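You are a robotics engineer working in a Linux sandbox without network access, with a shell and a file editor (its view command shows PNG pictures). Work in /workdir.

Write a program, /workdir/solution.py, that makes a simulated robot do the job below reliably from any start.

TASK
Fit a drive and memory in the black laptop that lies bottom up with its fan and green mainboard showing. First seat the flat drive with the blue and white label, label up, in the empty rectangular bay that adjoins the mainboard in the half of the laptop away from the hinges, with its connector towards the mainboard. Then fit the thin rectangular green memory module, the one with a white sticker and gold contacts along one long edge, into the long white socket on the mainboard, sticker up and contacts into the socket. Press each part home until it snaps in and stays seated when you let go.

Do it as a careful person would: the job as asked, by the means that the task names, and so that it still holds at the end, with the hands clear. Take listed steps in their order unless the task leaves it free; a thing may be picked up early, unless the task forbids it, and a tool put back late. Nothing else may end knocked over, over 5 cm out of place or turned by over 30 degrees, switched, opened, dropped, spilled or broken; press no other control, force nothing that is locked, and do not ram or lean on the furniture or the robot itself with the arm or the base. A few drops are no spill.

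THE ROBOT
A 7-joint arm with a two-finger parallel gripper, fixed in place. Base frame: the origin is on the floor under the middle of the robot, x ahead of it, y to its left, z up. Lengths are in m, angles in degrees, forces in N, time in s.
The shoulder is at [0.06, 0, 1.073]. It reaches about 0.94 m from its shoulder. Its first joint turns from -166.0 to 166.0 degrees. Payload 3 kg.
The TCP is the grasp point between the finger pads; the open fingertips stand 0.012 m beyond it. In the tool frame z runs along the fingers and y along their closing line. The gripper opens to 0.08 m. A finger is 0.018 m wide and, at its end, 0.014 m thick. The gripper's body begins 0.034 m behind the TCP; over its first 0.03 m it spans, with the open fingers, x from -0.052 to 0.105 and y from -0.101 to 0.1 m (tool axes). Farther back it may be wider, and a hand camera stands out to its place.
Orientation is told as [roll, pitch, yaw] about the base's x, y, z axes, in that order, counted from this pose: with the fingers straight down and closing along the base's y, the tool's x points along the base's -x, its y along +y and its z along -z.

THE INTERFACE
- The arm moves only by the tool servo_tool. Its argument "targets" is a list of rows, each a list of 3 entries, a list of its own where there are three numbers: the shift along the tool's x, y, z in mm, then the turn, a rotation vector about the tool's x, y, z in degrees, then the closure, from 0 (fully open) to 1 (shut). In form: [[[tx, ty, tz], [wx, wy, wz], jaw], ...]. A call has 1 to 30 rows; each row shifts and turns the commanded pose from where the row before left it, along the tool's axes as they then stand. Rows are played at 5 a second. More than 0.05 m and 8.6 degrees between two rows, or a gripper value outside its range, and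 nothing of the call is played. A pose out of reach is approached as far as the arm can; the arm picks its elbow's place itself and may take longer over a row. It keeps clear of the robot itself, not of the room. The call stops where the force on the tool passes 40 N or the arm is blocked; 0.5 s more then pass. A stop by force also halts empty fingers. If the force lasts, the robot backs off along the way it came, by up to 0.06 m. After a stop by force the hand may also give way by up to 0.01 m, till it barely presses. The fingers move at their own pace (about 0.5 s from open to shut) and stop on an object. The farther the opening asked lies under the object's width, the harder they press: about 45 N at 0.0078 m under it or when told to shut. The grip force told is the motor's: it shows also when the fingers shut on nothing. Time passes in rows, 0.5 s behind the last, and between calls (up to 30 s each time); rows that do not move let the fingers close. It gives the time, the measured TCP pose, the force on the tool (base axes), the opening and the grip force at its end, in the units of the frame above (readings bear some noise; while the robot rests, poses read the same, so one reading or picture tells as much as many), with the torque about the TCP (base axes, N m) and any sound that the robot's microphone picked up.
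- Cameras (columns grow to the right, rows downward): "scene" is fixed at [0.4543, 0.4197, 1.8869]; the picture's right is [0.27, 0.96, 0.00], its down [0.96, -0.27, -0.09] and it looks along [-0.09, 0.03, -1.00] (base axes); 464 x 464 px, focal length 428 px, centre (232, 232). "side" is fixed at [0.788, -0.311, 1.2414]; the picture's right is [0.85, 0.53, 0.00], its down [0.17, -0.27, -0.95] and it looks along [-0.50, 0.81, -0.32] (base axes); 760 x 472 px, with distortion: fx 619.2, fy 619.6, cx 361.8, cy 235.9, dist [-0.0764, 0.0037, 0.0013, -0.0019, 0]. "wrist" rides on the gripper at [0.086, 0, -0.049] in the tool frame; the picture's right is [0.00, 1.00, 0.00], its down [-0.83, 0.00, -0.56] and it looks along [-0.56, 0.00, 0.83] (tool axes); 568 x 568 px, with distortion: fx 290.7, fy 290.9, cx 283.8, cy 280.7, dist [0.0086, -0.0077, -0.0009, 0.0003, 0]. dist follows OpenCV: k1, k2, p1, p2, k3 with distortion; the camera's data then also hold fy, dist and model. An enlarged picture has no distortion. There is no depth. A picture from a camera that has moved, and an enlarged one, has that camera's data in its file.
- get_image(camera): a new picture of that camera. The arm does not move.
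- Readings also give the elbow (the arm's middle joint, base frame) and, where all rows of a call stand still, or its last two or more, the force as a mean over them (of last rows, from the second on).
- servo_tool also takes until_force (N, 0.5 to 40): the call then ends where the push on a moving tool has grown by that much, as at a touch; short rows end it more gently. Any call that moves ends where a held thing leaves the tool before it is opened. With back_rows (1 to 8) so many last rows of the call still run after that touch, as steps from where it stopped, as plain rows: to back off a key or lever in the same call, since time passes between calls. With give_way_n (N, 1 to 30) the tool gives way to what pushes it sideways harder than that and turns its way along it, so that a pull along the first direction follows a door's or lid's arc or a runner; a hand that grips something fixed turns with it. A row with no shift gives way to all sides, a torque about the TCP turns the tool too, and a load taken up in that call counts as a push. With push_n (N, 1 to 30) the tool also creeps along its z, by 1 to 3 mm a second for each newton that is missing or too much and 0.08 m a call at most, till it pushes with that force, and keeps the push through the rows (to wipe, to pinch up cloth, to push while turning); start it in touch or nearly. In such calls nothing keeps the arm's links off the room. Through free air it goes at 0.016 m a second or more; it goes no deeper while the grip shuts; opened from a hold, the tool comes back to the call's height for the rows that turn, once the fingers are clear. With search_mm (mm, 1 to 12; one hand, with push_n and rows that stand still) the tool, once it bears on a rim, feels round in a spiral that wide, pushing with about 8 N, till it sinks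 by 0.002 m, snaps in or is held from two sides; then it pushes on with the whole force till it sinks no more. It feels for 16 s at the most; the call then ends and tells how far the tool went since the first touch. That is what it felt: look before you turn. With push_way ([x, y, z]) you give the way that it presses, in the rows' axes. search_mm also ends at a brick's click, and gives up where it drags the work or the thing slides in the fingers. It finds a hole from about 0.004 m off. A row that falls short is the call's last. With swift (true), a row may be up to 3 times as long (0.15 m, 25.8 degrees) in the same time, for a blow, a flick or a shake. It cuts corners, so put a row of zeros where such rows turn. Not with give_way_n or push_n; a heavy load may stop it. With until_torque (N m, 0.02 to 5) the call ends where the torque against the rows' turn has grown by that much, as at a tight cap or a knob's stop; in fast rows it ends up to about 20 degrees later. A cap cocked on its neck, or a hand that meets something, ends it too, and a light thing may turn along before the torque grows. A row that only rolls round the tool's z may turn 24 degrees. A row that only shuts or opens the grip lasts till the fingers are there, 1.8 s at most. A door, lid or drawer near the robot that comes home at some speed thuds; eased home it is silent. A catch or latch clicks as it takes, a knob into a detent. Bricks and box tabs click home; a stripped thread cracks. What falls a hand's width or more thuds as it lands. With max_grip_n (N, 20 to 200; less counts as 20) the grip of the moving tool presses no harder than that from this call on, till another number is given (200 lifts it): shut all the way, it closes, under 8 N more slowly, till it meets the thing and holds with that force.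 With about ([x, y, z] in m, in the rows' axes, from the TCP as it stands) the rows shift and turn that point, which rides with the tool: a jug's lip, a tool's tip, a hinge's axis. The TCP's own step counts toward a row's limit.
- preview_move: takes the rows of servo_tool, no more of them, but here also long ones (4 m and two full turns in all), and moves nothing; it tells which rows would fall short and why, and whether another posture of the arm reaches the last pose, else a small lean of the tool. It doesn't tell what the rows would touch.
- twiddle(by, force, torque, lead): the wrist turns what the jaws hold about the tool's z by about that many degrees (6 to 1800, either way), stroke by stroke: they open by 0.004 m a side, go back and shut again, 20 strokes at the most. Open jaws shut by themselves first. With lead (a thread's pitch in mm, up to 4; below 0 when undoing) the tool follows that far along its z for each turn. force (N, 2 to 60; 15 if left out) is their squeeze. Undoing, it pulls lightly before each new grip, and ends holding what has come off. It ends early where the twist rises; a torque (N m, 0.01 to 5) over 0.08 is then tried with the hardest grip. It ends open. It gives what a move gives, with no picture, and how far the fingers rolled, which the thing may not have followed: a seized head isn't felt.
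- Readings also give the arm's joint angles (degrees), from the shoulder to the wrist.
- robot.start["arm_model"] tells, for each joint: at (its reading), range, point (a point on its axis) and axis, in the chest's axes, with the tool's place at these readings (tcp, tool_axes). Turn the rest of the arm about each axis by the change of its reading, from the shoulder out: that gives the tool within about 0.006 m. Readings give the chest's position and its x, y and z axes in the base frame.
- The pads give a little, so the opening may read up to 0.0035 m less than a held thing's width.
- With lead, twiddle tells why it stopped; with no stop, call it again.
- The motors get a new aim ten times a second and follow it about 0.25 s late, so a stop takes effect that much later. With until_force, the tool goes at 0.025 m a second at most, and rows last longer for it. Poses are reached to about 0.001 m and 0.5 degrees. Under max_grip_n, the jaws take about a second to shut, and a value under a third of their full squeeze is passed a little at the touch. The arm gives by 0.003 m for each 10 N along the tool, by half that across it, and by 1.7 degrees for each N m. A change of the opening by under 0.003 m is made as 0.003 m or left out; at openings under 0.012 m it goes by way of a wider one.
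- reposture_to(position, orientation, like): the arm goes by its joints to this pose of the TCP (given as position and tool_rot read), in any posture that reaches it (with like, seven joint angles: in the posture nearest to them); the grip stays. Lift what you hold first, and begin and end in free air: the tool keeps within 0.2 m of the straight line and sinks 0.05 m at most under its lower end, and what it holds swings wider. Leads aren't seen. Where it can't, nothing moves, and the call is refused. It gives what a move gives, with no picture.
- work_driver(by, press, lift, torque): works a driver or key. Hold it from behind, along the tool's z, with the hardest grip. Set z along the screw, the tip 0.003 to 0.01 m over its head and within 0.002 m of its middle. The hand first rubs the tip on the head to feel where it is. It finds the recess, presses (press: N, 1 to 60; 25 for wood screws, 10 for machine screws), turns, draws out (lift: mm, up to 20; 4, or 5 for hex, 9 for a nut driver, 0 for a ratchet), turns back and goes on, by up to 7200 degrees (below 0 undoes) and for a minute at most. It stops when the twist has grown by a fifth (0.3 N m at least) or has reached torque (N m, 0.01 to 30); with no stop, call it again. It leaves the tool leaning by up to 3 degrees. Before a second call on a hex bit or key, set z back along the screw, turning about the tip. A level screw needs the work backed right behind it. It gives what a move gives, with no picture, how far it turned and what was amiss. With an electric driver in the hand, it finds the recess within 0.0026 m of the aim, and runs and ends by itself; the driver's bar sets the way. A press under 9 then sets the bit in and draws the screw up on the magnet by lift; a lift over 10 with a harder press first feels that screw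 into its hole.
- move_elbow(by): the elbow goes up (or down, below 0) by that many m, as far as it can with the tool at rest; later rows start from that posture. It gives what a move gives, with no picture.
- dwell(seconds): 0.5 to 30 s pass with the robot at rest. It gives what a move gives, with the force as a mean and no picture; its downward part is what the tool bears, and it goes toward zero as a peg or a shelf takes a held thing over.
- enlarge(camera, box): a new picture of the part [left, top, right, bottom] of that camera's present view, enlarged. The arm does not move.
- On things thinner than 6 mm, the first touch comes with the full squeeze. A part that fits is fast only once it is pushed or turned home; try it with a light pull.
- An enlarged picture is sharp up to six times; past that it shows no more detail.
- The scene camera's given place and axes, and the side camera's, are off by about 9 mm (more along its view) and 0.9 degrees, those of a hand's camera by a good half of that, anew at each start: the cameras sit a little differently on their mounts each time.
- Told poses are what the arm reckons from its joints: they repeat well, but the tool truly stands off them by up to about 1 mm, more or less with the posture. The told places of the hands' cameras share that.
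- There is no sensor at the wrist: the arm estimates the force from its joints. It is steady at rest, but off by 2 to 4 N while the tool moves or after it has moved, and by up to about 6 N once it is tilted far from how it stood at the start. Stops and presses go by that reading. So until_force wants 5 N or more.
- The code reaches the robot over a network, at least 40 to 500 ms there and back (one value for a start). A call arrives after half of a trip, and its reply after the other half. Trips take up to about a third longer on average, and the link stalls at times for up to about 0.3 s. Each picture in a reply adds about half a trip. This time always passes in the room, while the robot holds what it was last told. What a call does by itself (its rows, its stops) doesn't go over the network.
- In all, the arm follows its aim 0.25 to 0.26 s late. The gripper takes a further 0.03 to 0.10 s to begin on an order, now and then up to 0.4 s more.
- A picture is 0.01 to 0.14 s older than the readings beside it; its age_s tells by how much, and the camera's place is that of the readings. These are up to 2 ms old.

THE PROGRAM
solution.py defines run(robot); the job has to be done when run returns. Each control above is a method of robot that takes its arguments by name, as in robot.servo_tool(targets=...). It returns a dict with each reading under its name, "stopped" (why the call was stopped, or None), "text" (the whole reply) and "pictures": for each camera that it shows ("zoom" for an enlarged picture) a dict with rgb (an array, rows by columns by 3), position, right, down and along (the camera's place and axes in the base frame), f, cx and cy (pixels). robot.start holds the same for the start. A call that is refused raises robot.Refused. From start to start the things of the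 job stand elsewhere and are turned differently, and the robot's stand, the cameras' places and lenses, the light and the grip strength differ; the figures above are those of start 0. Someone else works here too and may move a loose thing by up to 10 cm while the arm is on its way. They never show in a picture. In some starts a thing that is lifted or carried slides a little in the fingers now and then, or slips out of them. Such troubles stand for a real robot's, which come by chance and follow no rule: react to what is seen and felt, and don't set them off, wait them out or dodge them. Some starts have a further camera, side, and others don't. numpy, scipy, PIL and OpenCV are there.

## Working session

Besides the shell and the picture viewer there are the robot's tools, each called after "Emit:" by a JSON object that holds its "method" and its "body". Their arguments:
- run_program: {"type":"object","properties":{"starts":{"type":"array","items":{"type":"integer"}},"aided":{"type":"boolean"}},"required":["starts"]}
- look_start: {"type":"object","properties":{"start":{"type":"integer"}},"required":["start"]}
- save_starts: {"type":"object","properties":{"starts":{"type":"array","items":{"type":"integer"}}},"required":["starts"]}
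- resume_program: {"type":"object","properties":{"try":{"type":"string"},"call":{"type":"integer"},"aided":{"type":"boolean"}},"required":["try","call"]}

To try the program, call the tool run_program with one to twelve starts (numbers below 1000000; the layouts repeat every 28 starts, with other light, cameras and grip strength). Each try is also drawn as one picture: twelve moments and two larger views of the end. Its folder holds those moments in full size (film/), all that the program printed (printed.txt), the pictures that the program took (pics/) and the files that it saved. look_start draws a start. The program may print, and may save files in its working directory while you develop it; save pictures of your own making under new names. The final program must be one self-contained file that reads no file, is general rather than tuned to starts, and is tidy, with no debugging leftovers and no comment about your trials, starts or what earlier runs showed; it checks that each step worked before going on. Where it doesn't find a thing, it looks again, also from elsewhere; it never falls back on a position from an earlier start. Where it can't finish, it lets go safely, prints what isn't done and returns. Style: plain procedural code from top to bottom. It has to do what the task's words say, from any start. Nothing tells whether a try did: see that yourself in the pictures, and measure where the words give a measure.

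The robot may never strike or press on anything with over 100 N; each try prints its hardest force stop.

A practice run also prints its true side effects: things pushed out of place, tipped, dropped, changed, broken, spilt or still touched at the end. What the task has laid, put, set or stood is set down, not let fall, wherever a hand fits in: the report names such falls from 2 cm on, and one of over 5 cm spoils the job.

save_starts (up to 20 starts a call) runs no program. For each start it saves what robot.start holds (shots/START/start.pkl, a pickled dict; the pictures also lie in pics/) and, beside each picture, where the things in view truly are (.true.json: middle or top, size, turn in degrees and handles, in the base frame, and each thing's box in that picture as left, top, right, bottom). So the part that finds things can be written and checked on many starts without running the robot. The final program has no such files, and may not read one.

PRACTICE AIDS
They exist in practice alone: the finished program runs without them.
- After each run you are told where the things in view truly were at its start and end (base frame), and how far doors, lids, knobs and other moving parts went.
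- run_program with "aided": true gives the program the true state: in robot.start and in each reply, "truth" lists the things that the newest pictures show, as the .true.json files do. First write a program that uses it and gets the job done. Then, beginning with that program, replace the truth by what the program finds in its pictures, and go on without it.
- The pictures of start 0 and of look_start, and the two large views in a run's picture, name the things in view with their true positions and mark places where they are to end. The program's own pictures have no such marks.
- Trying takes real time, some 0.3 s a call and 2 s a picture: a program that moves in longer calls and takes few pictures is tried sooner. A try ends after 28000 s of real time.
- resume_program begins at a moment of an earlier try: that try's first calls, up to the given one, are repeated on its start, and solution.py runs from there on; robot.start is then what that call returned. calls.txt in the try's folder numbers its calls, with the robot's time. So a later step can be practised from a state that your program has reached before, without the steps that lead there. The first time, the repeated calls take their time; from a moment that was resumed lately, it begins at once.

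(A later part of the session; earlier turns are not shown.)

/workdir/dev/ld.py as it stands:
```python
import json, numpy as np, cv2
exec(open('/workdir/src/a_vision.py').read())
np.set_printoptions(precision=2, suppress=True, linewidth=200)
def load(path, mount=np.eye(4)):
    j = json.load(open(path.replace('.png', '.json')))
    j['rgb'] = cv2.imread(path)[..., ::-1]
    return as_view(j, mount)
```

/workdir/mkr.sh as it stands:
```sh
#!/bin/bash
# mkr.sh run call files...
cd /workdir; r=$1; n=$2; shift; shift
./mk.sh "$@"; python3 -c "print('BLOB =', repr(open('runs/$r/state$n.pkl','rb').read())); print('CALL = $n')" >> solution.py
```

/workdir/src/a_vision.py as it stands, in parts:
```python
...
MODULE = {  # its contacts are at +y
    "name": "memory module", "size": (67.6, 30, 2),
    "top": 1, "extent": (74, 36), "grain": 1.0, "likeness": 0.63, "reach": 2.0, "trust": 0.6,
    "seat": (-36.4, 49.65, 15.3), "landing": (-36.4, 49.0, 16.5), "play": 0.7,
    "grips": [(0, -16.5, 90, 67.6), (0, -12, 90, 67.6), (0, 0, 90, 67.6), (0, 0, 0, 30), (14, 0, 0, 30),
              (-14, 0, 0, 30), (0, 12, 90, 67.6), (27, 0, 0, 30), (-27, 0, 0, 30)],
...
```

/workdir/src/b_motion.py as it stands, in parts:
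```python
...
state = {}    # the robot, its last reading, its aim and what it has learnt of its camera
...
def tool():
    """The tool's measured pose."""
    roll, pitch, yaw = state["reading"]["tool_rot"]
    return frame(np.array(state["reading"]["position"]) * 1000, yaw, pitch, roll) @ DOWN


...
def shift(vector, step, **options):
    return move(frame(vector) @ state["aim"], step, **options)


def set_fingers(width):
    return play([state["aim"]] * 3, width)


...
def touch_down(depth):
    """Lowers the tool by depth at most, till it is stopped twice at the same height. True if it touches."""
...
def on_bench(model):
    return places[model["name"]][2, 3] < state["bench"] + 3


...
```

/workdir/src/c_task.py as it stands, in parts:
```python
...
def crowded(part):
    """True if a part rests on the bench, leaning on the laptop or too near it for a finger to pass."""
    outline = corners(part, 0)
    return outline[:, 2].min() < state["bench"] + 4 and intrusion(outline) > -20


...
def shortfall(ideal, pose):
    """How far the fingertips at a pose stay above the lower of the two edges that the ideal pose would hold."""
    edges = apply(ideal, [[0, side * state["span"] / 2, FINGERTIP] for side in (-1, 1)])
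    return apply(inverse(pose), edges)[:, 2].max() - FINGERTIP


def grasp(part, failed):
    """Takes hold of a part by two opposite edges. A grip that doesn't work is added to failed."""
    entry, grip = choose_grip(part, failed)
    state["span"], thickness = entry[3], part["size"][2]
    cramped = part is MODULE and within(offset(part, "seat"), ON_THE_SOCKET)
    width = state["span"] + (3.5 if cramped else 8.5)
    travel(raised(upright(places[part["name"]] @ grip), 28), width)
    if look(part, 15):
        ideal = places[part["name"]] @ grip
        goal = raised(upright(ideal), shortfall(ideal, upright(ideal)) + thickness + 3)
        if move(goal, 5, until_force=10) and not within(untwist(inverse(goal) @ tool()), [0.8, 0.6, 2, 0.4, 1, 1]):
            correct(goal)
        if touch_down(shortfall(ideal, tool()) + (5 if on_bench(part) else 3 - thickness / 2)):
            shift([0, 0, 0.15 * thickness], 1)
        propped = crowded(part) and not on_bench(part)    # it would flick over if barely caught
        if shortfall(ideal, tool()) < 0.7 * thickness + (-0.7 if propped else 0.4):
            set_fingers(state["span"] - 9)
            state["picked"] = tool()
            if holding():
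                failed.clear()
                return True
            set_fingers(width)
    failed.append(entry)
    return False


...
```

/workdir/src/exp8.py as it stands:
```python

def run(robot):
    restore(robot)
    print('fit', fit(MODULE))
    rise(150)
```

Emit:
{"method": "run_program", "body": {"starts": [120,121,122,123,124,125,126,127,128,129]}}

```text
start 120: the program ran to its end; ended at 188 s after 95 calls; force stops 0; side effects: none; picture: runs/036_start120/film.png
truly, at the start (base frame, m): opened laptop middle [0.534, 0.5, 0.814], turned 33.0 degrees; 480 GB drive middle [0.148, 0.601, 0.803], turned -45.0 degrees; 8 GB memory module middle [0.318, 0.389, 0.801], turned -45.0 degrees
truly, at the end (base frame, m): opened laptop middle [0.534, 0.5, 0.814], turned 33.0 degrees; 480 GB drive middle [0.585, 0.557, 0.815], turned 33.0 degrees; grey aerial lead middle [0.616, 0.56, 0.811]; black aerial lead middle [0.617, 0.554, 0.811]; laptop lid middle [0.529, 0.507, 0.803], turned to -0.0 degrees (shut 0.0, open 135.0); 8 GB memory module middle [0.477, 0.522, 0.816], turned 33.0 degrees; cooling fan middle [0.458, 0.412, 0.814], turned to -0.0 degrees (shut 0.0, open 360.0); wireless card middle [0.643, 0.364, 0.801], turned -33.0 degrees; clock battery middle [0.368, 0.454, 0.819], turned 33.0 degrees; wide mainboard plug middle [0.78, 0.718, 0.801], turned -29.0 degrees; brown cloth-wrapped lead middle [0.835, 0.674, 0.802]; power jack board middle [0.474, 0.81, 0.803], turned -113.0 degrees; black power lead middle [0.827, 0.706, 0.802]; small jack board plug middle [0.867, 0.629, 0.801], turned -45.0 degrees; red tester screwdriver middle [0.805, 0.398, 0.811], turned -78.0 degrees; usb board middle [0.338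, 0.728, 0.803], turned 174.0 degrees
truly, parts that move: laptop lid turns from 0 (shut) to 135 (open) degrees: -0 at the start, -0 to -0 on the way, -0 at the end; cooling fan turns from 0 (shut) to 360 (open) degrees: -0 at the start, -0 to -0 on the way, -0 at the end; middle top drawer slides from 0 (shut) to 340 (open) mm: 0 at the start, 0 to 0 on the way, 0 at the end
Done: the drive and the memory module have snapped in and stay seated.

start 121: the program ran to its end; ended at 184 s after 98 calls; force stops 0; side effects: none; picture: runs/036_start121/film.png
truly, at the start (base frame, m): opened laptop middle [0.556, 0.564, 0.814], turned -167.0 degrees; 480 GB drive middle [0.148, 0.601, 0.803], turned -45.0 degrees; 8 GB memory module middle [0.318, 0.389, 0.801], turned -45.0 degrees; usb board middle [0.338, 0.728, 0.803], turned 174.0 degrees; grey aerial lead middle [0.459, 0.535, 0.811]; black aerial lead middle [0.46, 0.541, 0.811]
truly, at the end (base frame, m): opened laptop middle [0.556, 0.563, 0.814], turned -167.0 degrees; 480 GB drive middle [0.489, 0.527, 0.815], turned -167.0 degrees; black aerial lead middle [0.46, 0.54, 0.811]; grey aerial lead middle [0.459, 0.535, 0.811]; laptop lid middle [0.558, 0.555, 0.803], turned to -0.0 degrees (shut 0.0, open 135.0); 8 GB memory module middle [0.603, 0.524, 0.816], turned -167.0 degrees; cooling fan middle [0.657, 0.621, 0.814], turned to 0.0 degrees (shut 0.0, open 360.0); clock battery plug middle [0.694, 0.518, 0.816], turned -167.0 degrees; clock battery lead middle [0.704, 0.532, 0.818]; clock battery middle [0.728, 0.551, 0.819], turned -167.0 degrees; wireless card middle [0.643, 0.363, 0.801], turned -33.0 degrees; small screw middle [0.394, 0.771, 0.802], turned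 85.0 degrees; usb board middle [0.338, 0.728, 0.803], turned 174.0 degrees; power jack board middle [0.474, 0.81, 0.803], turned -113.0 degrees; small screw middle [0.374, 0.827, 0.802], turned 155.0 degrees; wide mainboard plug middle [0.78, 0.717, 0.801], turned -29.0 degrees
truly, parts that move: laptop lid turns from 0 (shut) to 135 (open) degrees: -0 at the start, -0 to -0 on the way, -0 at the end; cooling fan turns from 0 (shut) to 360 (open) degrees: -0 at the start, -0 to -0 on the way, 0 at the end; right top drawer slides from 0 (shut) to 340 (open) mm: 0 at the start, 0 to 0 on the way, 0 at the end
Done: the drive and the memory module have snapped in and stay seated.

start 122: the program ran to its end; ended at 192 s after 94 calls; force stops 0; side effects: none; picture: runs/036_start122/film.png
truly, at the start (base frame, m): opened laptop middle [0.532, 0.402, 0.814], turned 50.0 degrees; clock battery middle [0.386, 0.31, 0.819], turned 50.0 degrees; clock battery lead middle [0.395, 0.339, 0.818]; clock battery plug middle [0.394, 0.356, 0.816], turned 50.0 degrees; cooling fan middle [0.485, 0.295, 0.814], turned to -0.0 degrees (shut 0.0, open 360.0); 8 GB memory module middle [0.318, 0.318, 0.801], turned -45.0 degrees; laptop lid middle [0.525, 0.407, 0.803], turned to -0.0 degrees (shut 0.0, open 135.0); wireless card middle [0.643, 0.293, 0.801], turned -33.0 degrees; black aerial lead middle [0.596, 0.477, 0.811]; grey aerial lead middle [0.593, 0.482, 0.811]; 480 GB drive middle [0.148, 0.53, 0.803], turned -45.0 degrees
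truly, at the end (base frame, m): opened laptop middle [0.532, 0.402, 0.814], turned 50.0 degrees; 480 GB drive middle [0.564, 0.471, 0.815], turned 50.0 degrees; grey aerial lead middle [0.593, 0.483, 0.811]; black aerial lead middle [0.596, 0.477, 0.811]; laptop lid middle [0.525, 0.407, 0.803], turned to -0.0 degrees (shut 0.0, open 135.0); 8 GB memory module middle [0.471, 0.406, 0.816], turned 50.0 degrees; wireless card middle [0.643, 0.293, 0.801], turned -33.0 degrees; cooling fan middle [0.485, 0.295, 0.814], turned to 0.0 degrees (shut 0.0, open 360.0); wide mainboard plug middle [0.78, 0.647, 0.801], turned -29.0 degrees; clock battery middle [0.386, 0.31, 0.819], turned 50.0 degrees; power jack board middle [0.474, 0.739, 0.803], turned -113.0 degrees; brown cloth-wrapped lead middle [0.836, 0.603, 0.802]; black power lead middle [0.827, 0.635, 0.802]; small jack board plug middle [0.867, 0.558, 0.801], turned -45.0 degrees; red tester screwdriver middle [0.805, 0.327, 0.811], turned -78.0 degrees; usb board middle [0.338, 0.657, 0.803], turned 174.0 degrees
truly, parts that move: cooling fan turns from 0 (shut) to 360 (open) degrees: -0 at the start, -0 to -0 on the way, 0 at the end; laptop lid turns from 0 (shut) to 135 (open) degrees: -0 at the start, -0 to -0 on the way, -0 at the end; right top drawer slides from 0 (shut) to 340 (open) mm: 0 at the start, 0 to 0 on the way, 0 at the end
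Done: the drive and the memory module have snapped in and stay seated.

start 123: the program ran to its end; ended at 260 s after 142 calls; force stops 1, the hardest at 40 N; side effects: none; picture: runs/036_start123/film.png
truly, at the start (base frame, m): opened laptop middle [0.524, 0.525, 0.814], turned 45.0 degrees; wireless card middle [0.608, 0.328, 0.801], turned -33.0 degrees; cooling fan middle [0.468, 0.423, 0.814], turned to -0.0 degrees (shut 0.0, open 360.0); 8 GB memory module middle [0.283, 0.354, 0.801], turned -45.0 degrees; clock battery middle [0.371, 0.446, 0.819], turned 45.0 degrees; clock battery lead middle [0.382, 0.475, 0.818]; red tester screwdriver middle [0.77, 0.363, 0.811], turned -78.0 degrees
truly, at the end (base frame, m): opened laptop middle [0.524, 0.525, 0.814], turned 45.0 degrees; 480 GB drive middle [0.562, 0.592, 0.815], turned 45.0 degrees; grey aerial lead middle [0.592, 0.601, 0.811]; black aerial lead middle [0.594, 0.595, 0.811]; laptop lid middle [0.518, 0.531, 0.803], turned to -0.0 degrees (shut 0.0, open 135.0); 8 GB memory module middle [0.464, 0.535, 0.816], turned 45.0 degrees; cooling fan middle [0.468, 0.423, 0.814], turned to 0.0 degrees (shut 0.0, open 360.0); small mainboard plug middle [0.717, 0.69, 0.801], turned -13.0 degrees; clock battery lead middle [0.382, 0.475, 0.818]; wide mainboard plug middle [0.745, 0.682, 0.801], turned -29.0 degrees; clock battery middle [0.371, 0.446, 0.819], turned 45.0 degrees; power jack board middle [0.439, 0.774, 0.803], turned -113.0 degrees; brown cloth-wrapped lead middle [0.8, 0.638, 0.802]; black power lead middle [0.792, 0.67, 0.802]; wireless card middle [0.608, 0.328, 0.801], turned -33.0 degrees; small jack board plug middle [0.832, 0.593, 0.801], turned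 -45.0 degrees
truly, parts that move: cooling fan turns from 0 (shut) to 360 (open) degrees: -0 at the start, -0 to -0 on the way, 0 at the end; laptop lid turns from 0 (shut) to 135 (open) degrees: -0 at the start, -0 to -0 on the way, -0 at the end
Done: the drive and the memory module have snapped in and stay seated.

start 124: the program ran to its end; ended at 334 s after 173 calls; force stops 1, the hardest at 40 N; side effects: none; picture: runs/036_start124/film.png
truly, at the start (base frame, m): opened laptop middle [0.5, 0.491, 0.814], turned 28.0 degrees; 8 GB memory module middle [0.318, 0.318, 0.801], turned -45.0 degrees; cooling fan middle [0.417, 0.41, 0.814], turned to -0.0 degrees (shut 0.0, open 360.0); wireless card middle [0.643, 0.293, 0.801], turned -33.0 degrees; clock battery middle [0.331, 0.461, 0.819], turned 28.0 degrees
truly, at the end (base frame, m): opened laptop middle [0.5, 0.492, 0.814], turned 28.0 degrees; 480 GB drive middle [0.557, 0.544, 0.815], turned 28.0 degrees; grey aerial lead middle [0.587, 0.544, 0.811]; black aerial lead middle [0.588, 0.537, 0.811]; laptop lid middle [0.496, 0.499, 0.803], turned to -0.0 degrees (shut 0.0, open 135.0); 8 GB memory module middle [0.446, 0.518, 0.816], turned 28.0 degrees; small mainboard plug middle [0.752, 0.655, 0.801], turned -13.0 degrees; power jack board middle [0.474, 0.739, 0.803], turned -113.0 degrees; cooling fan middle [0.417, 0.41, 0.814], turned to -0.0 degrees (shut 0.0, open 360.0); wide mainboard plug middle [0.78, 0.647, 0.801], turned -29.0 degrees; clock battery lead middle [0.35, 0.485, 0.818]; clock battery middle [0.331, 0.461, 0.819], turned 28.0 degrees; usb board middle [0.338, 0.657, 0.803], turned 174.0 degrees; black power lead middle [0.827, 0.635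, 0.802]; brown cloth-wrapped lead middle [0.836, 0.603, 0.802]; wireless card middle [0.643, 0.293, 0.801], turned -33.0 degrees
truly, parts that move: cooling fan turns from 0 (shut) to 360 (open) degrees: -0 at the start, -0 to -0 on the way, -0 at the end; laptop lid turns from 0 (shut) to 135 (open) degrees: -0 at the start, -0 to -0 on the way, -0 at the end; right top drawer slides from 0 (shut) to 340 (open) mm: 0 at the start, 0 to 0 on the way, 0 at the end
Done: the drive and the memory module have snapped in and stay seated.

start 125: the program ran to its end; ended at 185 s after 93 calls; force stops 0; side effects: none; picture: runs/036_start125/film.png
truly, at the start (base frame, m): opened laptop middle [0.535, 0.427, 0.814], turned -150.0 degrees; 8 GB memory module middle [0.354, 0.354, 0.801], turned -45.0 degrees; black aerial lead middle [0.449, 0.378, 0.811]; grey aerial lead middle [0.449, 0.372, 0.811]; 480 GB drive middle [0.184, 0.566, 0.803], turned -45.0 degrees; laptop lid middle [0.539, 0.42, 0.803], turned to -0.0 degrees (shut 0.0, open 135.0); usb board middle [0.373, 0.692, 0.803], turned 174.0 degrees; cooling fan middle [0.615, 0.511, 0.814], turned to -0.0 degrees (shut 0.0, open 360.0)
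truly, at the end (base frame, m): opened laptop middle [0.534, 0.426, 0.814], turned -150.0 degrees; 480 GB drive middle [0.48, 0.372, 0.815], turned -150.0 degrees; black aerial lead middle [0.449, 0.377, 0.811]; grey aerial lead middle [0.449, 0.371, 0.811]; laptop lid middle [0.539, 0.419, 0.803], turned to -0.0 degrees (shut 0.0, open 135.0); 8 GB memory module middle [0.59, 0.402, 0.816], turned -150.0 degrees; cooling fan middle [0.615, 0.511, 0.814], turned to -0.0 degrees (shut 0.0, open 360.0); clock battery plug middle [0.68, 0.422, 0.816], turned -150.0 degrees; clock battery lead middle [0.684, 0.438, 0.818]; wireless card middle [0.679, 0.328, 0.801], turned -33.0 degrees; clock battery middle [0.702, 0.463, 0.819], turned -150.0 degrees; usb board middle [0.373, 0.692, 0.803], turned 174.0 degrees; red tester screwdriver middle [0.84, 0.363, 0.811], turned -78.0 degrees; power jack board middle [0.509, 0.774, 0.803], turned -113.0 degrees; middle top drawer middle [0.467, 0.658, 0.623], slid to 0.0 (shut 0.0, open 0.34); small mainboard plug middle [0.787, 0.69, 0.801], turned -13.0 degrees
truly, parts that move: laptop lid turns from 0 (shut) to 135 (open) degrees: -0 at the start, -0 to -0 on the way, -0 at the end; cooling fan turns from 0 (shut) to 360 (open) degrees: -0 at the start, -0 to -0 on the way, -0 at the end; right top drawer slides from 0 (shut) to 340 (open) mm: 0 at the start, 0 to 0 on the way, 0 at the end; middle top drawer slides from 0 (shut) to 340 (open) mm: 0 at the start, 0 to 0 on the way, 0 at the end
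Done: the drive and the memory module have snapped in and stay seated.

start 126: the program ran to its end; ended at 191 s after 91 calls; force stops 0; side effects: none; picture: runs/036_start126/film.png
truly, at the start (base frame, m): opened laptop middle [0.563, 0.464, 0.814], turned -149.0 degrees; 480 GB drive middle [0.219, 0.53, 0.803], turned -45.0 degrees
truly, at the end (base frame, m): opened laptop middle [0.562, 0.463, 0.814], turned -149.0 degrees; 480 GB drive middle [0.509, 0.408, 0.815], turned -149.0 degrees; black aerial lead middle [0.477, 0.413, 0.811]; grey aerial lead middle [0.478, 0.407, 0.811]; laptop lid middle [0.567, 0.456, 0.803], turned to -0.0 degrees (shut 0.0, open 135.0); 8 GB memory module middle [0.618, 0.44, 0.816], turned -149.0 degrees; cooling fan middle [0.641, 0.549, 0.814], turned to -0.0 degrees (shut 0.0, open 360.0); clock battery plug middle [0.708, 0.462, 0.816], turned -149.0 degrees; clock battery lead middle [0.712, 0.478, 0.818]; clock battery middle [0.73, 0.503, 0.819], turned -149.0 degrees; wireless card middle [0.714, 0.293, 0.801], turned -33.0 degrees; usb board middle [0.409, 0.657, 0.803], turned 174.0 degrees; small screw middle [0.465, 0.7, 0.802], turned 85.0 degrees; power jack board middle [0.545, 0.739, 0.803], turned -113.0 degrees; middle top drawer middle [0.503, 0.623, 0.623], slid to 0.0 (shut 0.0, open 0.34); small mainboard plug middle [0.823, 0.655, 0.801], turned -13.0 degrees
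truly, parts that move: laptop lid turns from 0 (shut) to 135 (open) degrees: -0 at the start, -0 to -0 on the way, -0 at the end; cooling fan turns from 0 (shut) to 360 (open) degrees: -0 at the start, -0 to -0 on the way, -0 at the end; middle top drawer slides from 0 (shut) to 340 (open) mm: 0 at the start, 0 to 0 on the way, 0 at the end; right top drawer slides from 0 (shut) to 340 (open) mm: 0 at the start, 0 to 0 on the way, 0 at the end
Done: the drive and the memory module have snapped in and stay seated.

start 127: the program ran to its end; ended at 182 s after 92 calls; force stops 1, the hardest at 40 N; side effects: none; picture: runs/036_start127/film.png
truly, at the start (base frame, m): opened laptop middle [0.474, 0.531, 0.814], turned -141.0 degrees; 8 GB memory module middle [0.318, 0.389, 0.801], turned -45.0 degrees; black aerial lead middle [0.397, 0.469, 0.811]; grey aerial lead middle [0.399, 0.463, 0.811]; 480 GB drive middle [0.148, 0.601, 0.803], turned -45.0 degrees; laptop lid middle [0.48, 0.524, 0.803], turned to -0.0 degrees (shut 0.0, open 135.0); usb board middle [0.338, 0.728, 0.803], turned 174.0 degrees; cooling fan middle [0.541, 0.627, 0.814], turned to -0.0 degrees (shut 0.0, open 360.0)
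truly, at the end (base frame, m): opened laptop middle [0.474, 0.531, 0.814], turned -141.0 degrees; 480 GB drive middle [0.429, 0.469, 0.815], turned -141.0 degrees; black aerial lead middle [0.397, 0.469, 0.811]; grey aerial lead middle [0.399, 0.463, 0.811]; laptop lid middle [0.48, 0.524, 0.803], turned to -0.0 degrees (shut 0.0, open 135.0); 8 GB memory module middle [0.533, 0.515, 0.816], turned -141.0 degrees; cooling fan middle [0.541, 0.626, 0.814], turned to 0.0 degrees (shut 0.0, open 360.0); clock battery plug middle [0.619, 0.549, 0.816], turned -141.0 degrees; clock battery lead middle [0.621, 0.566, 0.818]; clock battery middle [0.635, 0.593, 0.819], turned -141.0 degrees; wireless card middle [0.643, 0.363, 0.801], turned -33.0 degrees; usb board middle [0.338, 0.728, 0.803], turned 174.0 degrees; small screw middle [0.394, 0.771, 0.802], turned 85.0 degrees; power jack board middle [0.474, 0.81, 0.803], turned -113.0 degrees; small screw middle [0.374, 0.827, 0.802], turned 155.0 degrees; small screw middle [0.373, 0.853, 0.802], turned 125.0 degrees
truly, parts that move: laptop lid turns from 0 (shut) to 135 (open) degrees: -0 at the start, -0 to -0 on the way, -0 at the end; cooling fan turns from 0 (shut) to 360 (open) degrees: -0 at the start, -0 to -0 on the way, 0 at the end; right top drawer slides from 0 (shut) to 340 (open) mm: 0 at the start, 0 to 0 on the way, 0 at the end
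Done: the drive and the memory module have snapped in and stay seated.

start 128: the program ran to its end; ended at 178 s after 95 calls; force stops 0; side effects: none; picture: runs/036_start128/film.png
truly, at the start (base frame, m): opened laptop middle [0.593, 0.46, 0.814], turned 143.0 degrees; 8 GB memory module middle [0.424, 0.354, 0.801], turned -45.0 degrees; grey aerial lead middle [0.508, 0.516, 0.811]; black aerial lead middle [0.513, 0.519, 0.811]; laptop lid middle [0.587, 0.453, 0.803], turned to -0.0 degrees (shut 0.0, open 135.0); 480 GB drive middle [0.255, 0.566, 0.803], turned -45.0 degrees; clock battery middle [0.693, 0.32, 0.819], turned 143.0 degrees; cooling fan middle [0.702, 0.419, 0.814], turned to -0.0 degrees (shut 0.0, open 360.0)
truly, at the end (base frame, m): opened laptop middle [0.593, 0.459, 0.814], turned 143.0 degrees; 480 GB drive middle [0.521, 0.488, 0.815], turned 143.0 degrees; black aerial lead middle [0.513, 0.519, 0.811]; grey aerial lead middle [0.508, 0.516, 0.811]; laptop lid middle [0.588, 0.452, 0.803], turned to -0.0 degrees (shut 0.0, open 135.0); 8 GB memory module middle [0.592, 0.399, 0.816], turned 143.0 degrees; cooling fan middle [0.702, 0.419, 0.814], turned to -0.0 degrees (shut 0.0, open 360.0); usb board middle [0.444, 0.692, 0.803], turned 174.0 degrees; clock battery middle [0.693, 0.319, 0.819], turned 143.0 degrees; small screw middle [0.5, 0.735, 0.802], turned 85.0 degrees; power jack board middle [0.58, 0.774, 0.803], turned -113.0 degrees; wireless card middle [0.75, 0.328, 0.801], turned -33.0 degrees; small screw middle [0.48, 0.792, 0.802], turned 155.0 degrees; small screw middle [0.479, 0.818, 0.802], turned 125.0 degrees; small screw middle [0.434, 0.824, 0.802], turned 95.0 degrees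; small mainboard plug middle [0.858, 0.69, 0.801], turned -13.0 degrees
truly, parts that move: laptop lid turns from 0 (shut) to 135 (open) degrees: -0 at the start, -0 to -0 on the way, -0 at the end; cooling fan turns from 0 (shut) to 360 (open) degrees: -0 at the start, -0 to -0 on the way, -0 at the end; old laptop lid turns from 0 (shut) to 130 (open) degrees: -0 at the start, -0 to -0 on the way, -0 at the end; right top drawer slides from 0 (shut) to 340 (open) mm: 0 at the start, 0 to 0 on the way, 0 at the end
Done: the drive and the memory module have snapped in and stay seated.

start 129: the program ran to its end; ended at 159 s after 89 calls; force stops 0; side effects: none; picture: runs/036_start129/film.png
truly, at the start (base frame, m): opened laptop middle [0.565, 0.51, 0.814], turned 23.0 degrees; 8 GB memory module middle [0.353, 0.354, 0.801], turned -45.0 degrees; clock battery middle [0.394, 0.494, 0.819], turned 23.0 degrees; 480 GB drive middle [0.184, 0.566, 0.803], turned -45.0 degrees; clock battery lead middle [0.414, 0.516, 0.818]; cooling fan middle [0.475, 0.436, 0.814], turned to -0.0 degrees (shut 0.0, open 360.0); usb board middle [0.373, 0.692, 0.803], turned 174.0 degrees; laptop lid middle [0.561, 0.518, 0.803], turned to -0.0 degrees (shut 0.0, open 135.0)
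truly, at the end (base frame, m): opened laptop middle [0.565, 0.51, 0.814], turned 23.0 degrees; 480 GB drive middle [0.625, 0.557, 0.815], turned 23.0 degrees; black aerial lead middle [0.656, 0.549, 0.811]; grey aerial lead middle [0.656, 0.555, 0.811]; laptop lid middle [0.561, 0.518, 0.803], turned to -0.0 degrees (shut 0.0, open 135.0); 8 GB memory module middle [0.513, 0.541, 0.816], turned 23.0 degrees; cooling fan middle [0.475, 0.436, 0.814], turned to 0.0 degrees (shut 0.0, open 360.0); clock battery lead middle [0.414, 0.516, 0.818]; clock battery middle [0.394, 0.494, 0.819], turned 23.0 degrees; wireless card middle [0.679, 0.328, 0.801], turned -33.0 degrees; small mainboard plug middle [0.787, 0.691, 0.801], turned -13.0 degrees; wide mainboard plug middle [0.815, 0.682, 0.801], turned -29.0 degrees; power jack board middle [0.509, 0.774, 0.803], turned -113.0 degrees; brown cloth-wrapped lead middle [0.871, 0.639, 0.802]; usb board middle [0.373, 0.692, 0.803], turned 174.0 degrees; black power lead middle [0.862, 0.67, 0.802]
truly, parts that move: cooling fan turns from 0 (shut) to 360 (open) degrees: -0 at the start, -0 to -0 on the way, 0 at the end; laptop lid turns from 0 (shut) to 135 (open) degrees: -0 at the start, -0 to -0 on the way, -0 at the end
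Done: the drive and the memory module have snapped in and stay seated.
```

```bash
cd /workdir && ./brief.py 036 | cut -c1-700; for s in 123 124 127; do echo $s; grep -B3 -A2 'force on the tool' runs/036_start$s/log.txt | cut -c1-125; done
```

```text
036_start120   DRIVE [-343 274 -12 0 0 -78] grip L0 carry@19 glide@27 [0.3 -0.3 -0.1 -0.1 -0.2 -0.1] press@36 SNAP20.5 [0.2 0 0.1 -0.2 -0.1 0] 
  MEMORY [-206 -25 -15 0 0 -78] grip L0 carry@60 MOVED1.8(#63) glide@70 [0 0 1.2 -0.3 0.1 0] press@78 SNAP18.7 [0.3 0 -0.6 -0.1 -0.3 -0.1] [0.2 0 0 -0.1 -0.1 0] 
  minq {'laptop': 0.79, 'drive': 0.97, 'memory': 0.91} Done: th
036_start121   DRIVE [314 -151 -12 0 0 122] grip L0 carry@20 MOVED1.7(#23) glide@30 [0 0.6 -0.1 0 0 -0.2] press@39 SNAP21.2 [0.1 0 0.1 -0.1 0 -0.2] 
  MEMORY [308 66 -15 -0.1 0 122] grip L0 carry@62 glide@73 [0.1 -0.1 1.2 0.7 -0.3 0.1] press@81 SNAP19.2 [0.1 -0.1 0.1 1.2 -0.1 -0.1] [0.1 0 0.1 -0.1 0 -0.3] 
  minq {'laptop': 0.67, 'drive': 0.97, 'memory': 0.96} Done: th
036_start122   DRIVE [-222 356 -12 0 0 -95] grip L0 carry@19 glide@29 [0.1 -1.0 0.2 -0.3 0 -0.1] press@38 SNAP17.3 [0.2 0 0.1 -0.3 -0.1 -0.1] 
  MEMORY [-165 61 -15 0 0 -95] grip L0 carry@61 MOVED3.0(#64) glide@72 [0.2 -0.1 0.9 -0.1 -0.3 0.1] press@79 SNAP14.5 [0.4 -0.1 -0.5 1.2 -0.4 0.3] [0.2 0 0.1 -0.2 -0.1 -0.1] 
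  minq {'laptop': 0.69, 'drive': 0.97, 'memory': 0.91} Done: th
036_start123   DRIVE [-335 300 -12 0 0 -90] grip L0 carry@19 #20 LOST [-335 299 -12 0 0 -90] grip L0 carry@32 #33 LOST [-335 300 -12 0 0 -90] grip L0 carry@45 #47 LOST MOVED51.9(#52) [-244 221 -12 0 0 -65] grip L0 carry@59 #60 LOST [-242 222 -12 0 0 -66] grip L0 carry@72 glide@80 [0.2 -0.3 1.2 -0.1 -0.1 -0.2] press@86 SNAP19.6 [0.2 0 0.1 -0.1 -0.1 0] 
  MEMORY [-256 0.9 -15 0.1 0 -90] grip L0 #107 STOP stopped in row 9: the force on the tool passed its limit at 40 N (the readings are from after the stop);  carry@110 MOVED1.9(#113) glide@118 [0 0.1 1.1 -0.6 0 -0.1] press@126 #136 SNAP', 'STOPS SO FAR': '1, THE HARDEST AT 40 N F[-6.5 -1.4 17. ] [0.4 -0.1 -0.8 0.2 -0.7 -0.1] [0.2 0 0.1 -0.1 -0.1 0] 
  minq {'laptop': 0.74, 'drive': 0.97, 'memory': 0.83} Done: th
036_start124   DRIVE [-365 182 -12 0 0 -73] grip L0 carry@19 #21 LOST [-328 164 -12 0 0 -65] grip L0 carry@33 glide@41 [0.8 -0.1 0.4 -0.3 0.1 -0.2] press@50 SNAP22.4 [0.1 -0.1 0.6 -0.6 0.2 -0.2] 
  MEMORY [-207 -114 -15 0.1 0 -73] grip L0 carry@74 #76 LOST NONE(memory #81 q0.29) MOVED85.2(#83) LAPTOP#85[-1.1, 2.9, 0.3, -0.1, -0.3, 0] [-150 -79 -1.8 5.3 -18 -42] grip L0 GRASP FALSE [-150 -79 -2.4 5.4 -19 -42] grip (0,-12,90,67.6)L0 GRASP FALSE LAPTOP#105[0, -2.1, -0.3, 0.4, 0, 0] [-150 -79 -2.5 5.5 -19 -42] LAPTOP#114[-1.0, 2.4, 0.9, -0.3, -0.3, 0] [-164 -120 -4.3 0.6 -15 -13] grip (0,0,0,30)L0 MOVED1.8(#116) #120 STOP stopped in row 3: the force on the tool passed its limit at 40 N (the readings are from after the stop);  GRASP FALSE [-170 -124 -15 0.1 0.3 -12] grip (14,0,0,30)L0 carry@131 LAPTOP#135[2.8, -1.6, -0.7, -0.2, 0.5, 0] NONE(laptop #140 q0.53) [0.7 0.2 -0.4 -1.4 -1.3 -0.1]
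  minq {'laptop': 0.71, 'drive': 0.97, 'memory': 0.94} Done: th
036_start125   DRIVE NONE(drive #12 q06) NONE(drive #14 q0.40) [162 -314 -12 0 0 105] grip L0 carry@26 MOVED3.4(#29) glide@34 [0.8 -0.2 -0.2 -0.1 -0.1 0.3] press@43 SNAP-4.1 [0 0 -0.1 0 0 0.3] 
  MEMORY [229 -75 -15 0 -0.1 105] grip L0 carry@59 glide@70 [0.1 -0.4 1.4 -0.4 -0.3 0.1] press@77 SNAP12.6 [0 -0.1 0 1.6 0.1 -0.1] [0 0 -0.1 -0.1 0 0.3] 
  minq {'laptop': 0.71, 'drive': 0.97, 'memory': 0.85} Done: th
036_start126   DRIVE [188 -253 -12 0 0 104] grip L0 carry@19 glide@27 [0.1 1.2 0.2 -0.5 0 0.6] press@35 SNAP24.6 [0.1 -0.1 0.1 -0.6 0.1 0.6] 
  MEMORY [260 -12 -15 -0.1 0 104] grip L0 carry@58 glide@68 [0.1 -0.2 1.6 -0.8 -0.7 -0.1] press@74 SNAP21. [-0.1 -0.1 -0.3 1.3 0.2 -0.1] [0.1 0 0.2 -0.6 0.1 0.6] 
  minq {'laptop': 0.76, 'drive': 0.97, 'memory': 0.91} Done: th
036_start127   DRIVE [137 -279 -12 0 0 96] grip L0 carry@19 MOVED3.4(#22) glide@29 [0.9 -0.1 0.1 -0.1 0 0.1] press@38 #47 STOP stopped in row 3: the force on the tool passed its limit at 40 N (the readings are from after the stop);  #47 SNAP', 'STOPS SO FAR': '1, THE HARDEST AT 40 N F[ 2.6 -0.6 6.7] [0 0 0.1 -0.1 0 0.1] 
  MEMORY [247 -36 -15 0 0 96] grip L0 carry@59 MOVED2.0(#62) glide@67 [0.1 -0.2 1.5 -0.6 -0.3 0.2] press@76 #86 SNAP', 'STOPS SO FAR': '1, THE HARDEST AT 40 N F[ 6.9 1.6 18. ] [-0.1 -0.1 -0.3 1.2 0.3 0] [0 0 0 -0.1 0 0.1] 
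  minq {'laptop': 0.78, 'drive': 0.97, 'memory': 0.91} Done: th
036_start128   DRIVE [260 98 -12 0 0 172] grip L0 carry@19 glide@28 [-0.3 -0.1 -0.1 -0.1 0 -0.3] press@37 SNAP11.4 [0.1 0 0.1 0 0.1 -0.4] 
  MEMORY [107 137 -15 -0.1 0.1 172] grip L0 carry@59 glide@70 [0.1 -0.1 1.2 0.8 -0.2 0] press@78 SNAP18.7 [0.1 0 0.3 1.2 -0.6 0.2] [0.1 0 0.1 0 0.1 -0.4] 
  minq {'laptop': 0.76, 'drive': 0.97, 'memory': 0.9} Done: th
036_start129   DRIVE [-402 182 -12 0 0 -68] grip L7 carry@20 glide@30 [-0.1 -0.3 0.2 -0.2 0 0.2] press@36 SNAP-0.3 [0 -0.1 0.4 -0.2 -0.1 0.1] 
  MEMORY [-220 -109 -15 0 -0.2 -68] grip L0 carry@53 MOVED2.3(#56) glide@63 [0 0.1 1.2 -1.1 -0.6 -0.2] press@72 SNAP17.4 [0.4 0.1 -0.8 -1.5 -0.8 -0.2] [0 0 0.4 -0.2 -0.1 0.1] 
  minq {'laptop': 0.74, 'drive': 0.97, 'memory': 0.85} Done: th
123
 #104 t197 [-310.    50.9   38.7] [0.1, 0.0, 45.3] F [ 0.8  0.1 -0.7] w76.0 g0 q4 156 q7 17  
see memory #105 q0.96 n1 [-256.04    1.06  -15.31    0.18   -0.42  -90.1 ] z 799.8 moved 0.1
 #106 t199 [-309.6   50.9   15.3] [0.1, 0.0, 45.3] F [-0.4 -0.6  1.4] w76.0 g0 q4 155 q7 22  
 #107 t201 [-309.9   51.1   11.9] [0.0, 0.0, 45.2] F [ 0.   1.1 -2.1] w76.0 g0 q4 155 q7 23 STOP stopped in row 9: the force 
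 #108 t203 [-309.9   51.1   12. ] [0.1, 0.0, 45.3] F [-0.1  0.3 -3.1] w76.0 g0 q4 155 q7 23 touch {'stops so far': '1, the ha
 #109 t204 [-309.9   51.1   12. ] [0.1, 0.0, 45.3] F [-0.1  0.4 -2.7] w76.0 g0 q4 155 q7 23  {'stops so far': '1, the hardest
124
 #117 t239 [-202.   -69.2   26. ] [1.8, -14.9, 14.8] F [ 0.4 -0.9  1.7] w38.1 g0 q4 150 q7 82  
 #118 t240 [-201.9  -70.2   26.3] [1.8, -14.9, 14.8] F [ 0.4 -0.2  1.9] w38.1 g0 q4 150 q7 82  
 #119 t244 [-201.3  -69.8   21. ] [1.8, -14.9, 14.7] F [ 0.5 -0.1  1.4] w38.1 g0 q4 149 q7 84  
 #120 t245 [-201.5  -68.9   21.3] [1.8, -14.8, 14.8] F [ 1.1 -0.3  0.3] w18.6 g0 q4 149 q7 84 STOP stopped in row 3: the forc
 #121 t246 [-200.8  -68.9   21.8] [1.8, -14.9, 14.7] F [1.5 0.2 0.4] w38.6 g0 q4 149 q7 84  {'stops so far': '1, the hardest 
< grasp FALSE
127
 #44 t93 [73.9 17.4 30.9] [0.0, 0.1, 52.1] F [ 3.2 -0.4  8.6] w0.0 g24 q4 117 q7 -1  
 #45 t95 [73.8 17.3 30.9] [0.0, 0.1, 52.1] F [ 5.3  0.1 12.9] w0.0 g25 q4 116 q7 -1  
 #46 t96 [73.8 17.3 30.9] [0.0, 0.1, 52.1] F [ 6.4  0.3 14.9] w0.0 g24 q4 116 q7 -1  
 #47 t98 [73.  17.2 30.9] [0.0, 0.0, 52.1] F [ 2.6 -0.6  6.7] w0.0 g0 q4 116 q7 -1 STOP stopped in row 3: the force on the to
> locate drive @47
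 #48 t100 [73.4 17.7 61.5] [0.0, 0.0, 52.1] F [-0.1  1.6 -2. ] w0.0 g0 q4 117 q7 -0  {'stops so far': '1, the hardest at 40 N
```

```bash
cd /workdir && python3 dev/grasps.py 036_start124 80; ./brief.py 036_start124 | grep MEMORY | cut -c640-1200; python3 - <<'E'
s=open('/workdir/src/c_task.py').read()
old=s[s.index("        if touch_down(shortfall(ideal, tool())"):s.index("            set_fingers(state[\"span\"] - 9)")]
new='''        propped = part is MODULE and crowded(part) and not on_bench(part)    # it flicks over if barely caught
        if touch_down(shortfall(ideal, tool()) + (5 if on_bench(part) or propped else 3 - thickness / 2)):
            shift([0, 0, 0.15 * thickness], 1)
        if shortfall(ideal, tool()) < (0.5 if propped else 0.4 + 0.7 * thickness):
'''
open('/workdir/src/c_task.py','w').write(s.replace(old,new))
E
./mkr.sh 036_start124 114 src/exp8.py
```

```text
85 (0,-16.5,90,67.6) yaw 90 lean 0 part [-186.  -28.   12.] yaw -40 tilt [ 13. -16.] tips [  1.6 -15.4   4.2] w 76.4 - MISS
94 (0,-12,90,67.6) yaw 90 lean 0 part [-186.  -28.   12.] yaw -40 tilt [ 13. -15.] tips [  1.2 -10.3   4. ] w 76.4 - MISS
114 (0,0,0,30) yaw -0 lean 0 part [-199.  -71.   10.] yaw -13 tilt [  2. -15.] tips [ 0.4  0.8 -0.6] w 38.1 18.6 MISS
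124 (14,0,0,30) yaw -0 lean 0 part [-205.  -74.    0.] yaw -12 tilt [-1. -0.] tips [14.3 -0.5  0.4] w 38.6 28.9 ok
0.5, 0] NONE(laptop #140 q0.53) [0.7 0.2 -0.4 -1.4 -1.3 -0.1] nudge@145 glide@150 [0.3 -0.1 0.3 -1.4 -0.9 -0.6] press@157 #167 SNAP', 'STOPS SO FAR': '1, THE HARDEST AT 40 N F[-5. -4. 17.3] [0.5 0.2 -0.9 -1.5 -1.0 -0.4] [0.1 -0.1 0.6 -0.6 0.2 -0.2] 
```

Emit:
{"method": "resume_program", "body": {"try": "036_start124", "call": 114, "aided": true}}

```text
start 124: the program ran to its end; ended at 322 s after 55 calls; force stops 1, the hardest at 40 N; side effects: none; picture: runs/037_start124/film.png
truly, at the start (base frame, m): opened laptop middle [0.5, 0.491, 0.814], turned 28.0 degrees; 8 GB memory module middle [0.318, 0.318, 0.801], turned -45.0 degrees; cooling fan middle [0.417, 0.41, 0.814], turned to -0.0 degrees (shut 0.0, open 360.0); wireless card middle [0.643, 0.293, 0.801], turned -33.0 degrees; clock battery middle [0.331, 0.461, 0.819], turned 28.0 degrees
truly, at the end (base frame, m): opened laptop middle [0.5, 0.492, 0.814], turned 28.0 degrees; 8 GB memory module middle [0.445, 0.518, 0.816], turned 28.0 degrees; laptop lid middle [0.496, 0.499, 0.803], turned to -0.0 degrees (shut 0.0, open 135.0); 480 GB drive middle [0.556, 0.544, 0.815], turned 28.0 degrees; clock battery plug middle [0.355, 0.501, 0.816], turned 28.0 degrees; clock battery lead middle [0.35, 0.485, 0.818]; grey aerial lead middle [0.587, 0.543, 0.811]; black aerial lead middle [0.588, 0.537, 0.811]; cooling fan middle [0.417, 0.411, 0.814], turned to -0.0 degrees (shut 0.0, open 360.0); clock battery middle [0.331, 0.461, 0.819], turned 28.0 degrees; small screw middle [0.394, 0.7, 0.802], turned 85.0 degrees; usb board middle [0.338, 0.657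, 0.803], turned 174.0 degrees; power jack board middle [0.474, 0.739, 0.803], turned -113.0 degrees; small screw middle [0.374, 0.757, 0.802], turned 155.0 degrees; small screw middle [0.373, 0.783, 0.802], turned 125.0 degrees; small screw middle [0.327, 0.77, 0.802], turned 15.0 degrees
truly, parts that move: cooling fan turns from 0 (shut) to 360 (open) degrees: -0 at the start, -0 to -0 on the way, -0 at the end; laptop lid turns from 0 (shut) to 135 (open) degrees: -0 at the start, -0 to -0 on the way, -0 at the end
fit True
```

```bash
cd /workdir && python3 dev/grasps.py 037_start124; ./brief.py 037 | cut -c1-900; for r in runs/034* runs/030*; do python3 dev/grasps.py $(basename $r); done | grep -E ',(30|67.6)\)' | sed 's/\[/ /g; s/\]/ /g' | awk '{ if (($14*$14+$15*$15)>100) print }' | tr -s ' ' | cut -d' ' -f2,8- 
```

```text
116 (0,0,0,30) yaw -0 lean 0 part [-199.  -71.   10.] yaw -13 tilt [  2. -15.] tips [-2.4  0.  -5.2] w 38.1 28.6 ok
037_start124 
  MEMORY [-164 -120 -4.7 0.6 -16 -13] grip (0,0,0,30)L0 carry@122 LAPTOP#125[2.4, -1.6, -0.3, -0.1, 0.3, -0.1] #136 STOP stopped in row 4: the force on the tool passed its limit at 40 N (the readings are from after the stop);  [0.8 -0.3 0.1 5.0 -1.6 0] nudge@142 glide@147 [0.4 0.4 0.1 -1.2 -1.1 -0.3] press@154 #165 SNAP', 'STOPS SO FAR': '1, THE HARDEST AT 40 N F[-6.3 -4. 20.6] [0.5 0.2 -1.1 -1.3 -1.1 -0.3] 
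  minq {'memory': 0.85, 'laptop': 0.74} fit True
(0,0,0,30) 166. -6. 16. yaw 71 tilt -14. -5. tips 0.3 -0.7 3.9 w 38.4 - MISS
(14,0,0,30) 166. -6. 17. yaw 71 tilt -14. -5. tips 13.9 -0.1 2.5 w 38.4 - MISS
(27,0,0,30) 166. -6. 17. yaw 71 tilt -15. -5. tips 27.1 0.4 -0.1 w 38.4 28.9 ok
(0,0,0,30) -201. 66. 12. yaw -29 tilt -0. -20. tips -0.6 0.3 -2.1 w 38.4 28.8 ok
(0,-16.5,90,67.6) -191. 53. 6. yaw -108 tilt 12. 3. tips -0. -15.3 3.2 w 74.4 - MISS
(0,-12,90,67.6) -190. 53. 6. yaw -108 tilt 12. 3. tips -0.4 -11.4 2. w 74.4 - MISS
(0,0,0,30) -199. 77. 12. yaw -16 tilt -1. -20. tips 0.2 -0.4 -1.2 w 38.4 28.8 ok
(0,-16.5,90,67.6) 22. 141. 10. yaw 35 tilt -15. 10. tips 0.9 -17.1 -3.3 w 74.4 66.7 ok
(0,0,0,30) 25. 146. 10. yaw 105 tilt 3. 15. tips -0.6 -0.6 -1.9 w 38.4 28.8 ok
(0,0,0,30) 12. 137. 12. yaw 87 tilt -1. 19. tips 0.4 0.5 -1.1 w 38.4 28.5 ok
(0,0,0,30) 26. 146. 10. yaw 85 tilt -1. 16. tips 0.7 0. -2.3 w 39.7 29.1 ok
(0,-16.5,90,67.6) -20. 130. 13. yaw 49 tilt -14. 15. tips 1.6 -15.6 -5.8 w 76.0 65.7 ok
(0,0,0,30) 186. 55. 12. yaw 53 tilt 16. 12. tips -0.2 -0.4 1.3 w 38.5 - MISS
(14,0,0,30) 186. 55. 11. yaw 53 tilt 16. 12. tips 13.8 1.7 3.8 w 38.5 - MISS
(0,-16.5,90,67.6) -42. -116. 8. yaw 30 tilt 14. -7. tips -0.1 -15.2 4.3 w 74.5 - MISS
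(0,-12,90,67.6) -42. -116. 8. yaw 30 tilt 14. -8. tips 0.1 -10.9 3.5 w 77.2 - MISS
(0,0,90,67.6) -3. 139. 10. yaw 31 tilt -16. 9. tips 0.6 0.7 0.4 w 76.4 58.1 MISS
(0,0,0,30) 2. 141. 9. yaw 31 tilt -16. 9. tips 0.5 0.4 1. w 38.4 - MISS
(-14,0,0,30) 2. 141. 9. yaw 31 tilt -16. 10. tips -13.7 0.9 -0.1 w 38.4 28.9 ok
(0,0,0,30) 3. 130. 13. yaw 90 tilt -2. 21. tips 1.1 -0.7 -1.3 w 36.9 28.9 ok
(0,0,0,30) 23. 137. 11. yaw 92 tilt -0. 18. tips 0.5 0. -1.4 w 38.4 28.9 ok
(0,0,0,30) 37. 148. 9. yaw 75 tilt -4. 15. tips 0.1 -0.6 -2.1 w 36.9 28.9 ok
(0,0,0,30) 32. 137. 11. yaw 92 tilt -0. 18. tips 0.2 -0.2 -1.9 w 38.4 28.9 ok
(0,0,0,30) -191. 12. 11. yaw -21 tilt 6. -16. tips -0.8 -0.3 -2.4 w 38.4 28.8 ok
(0,0,0,30) 12. 144. 10. yaw 109 tilt 4. 15. tips -0.4 -0.3 -1.5 w 38.4 28.8 ok
(0,0,0,30) -1. 135. 11. yaw 103 tilt 4. 18. tips 0.2 -0.1 -1.7 w 37.0 28.8 ok
(0,0,0,30) 10. 136. 11. yaw 90 tilt -1. 19. tips 0.9 0.2 -1.4 w 38.4 28.8 ok
```

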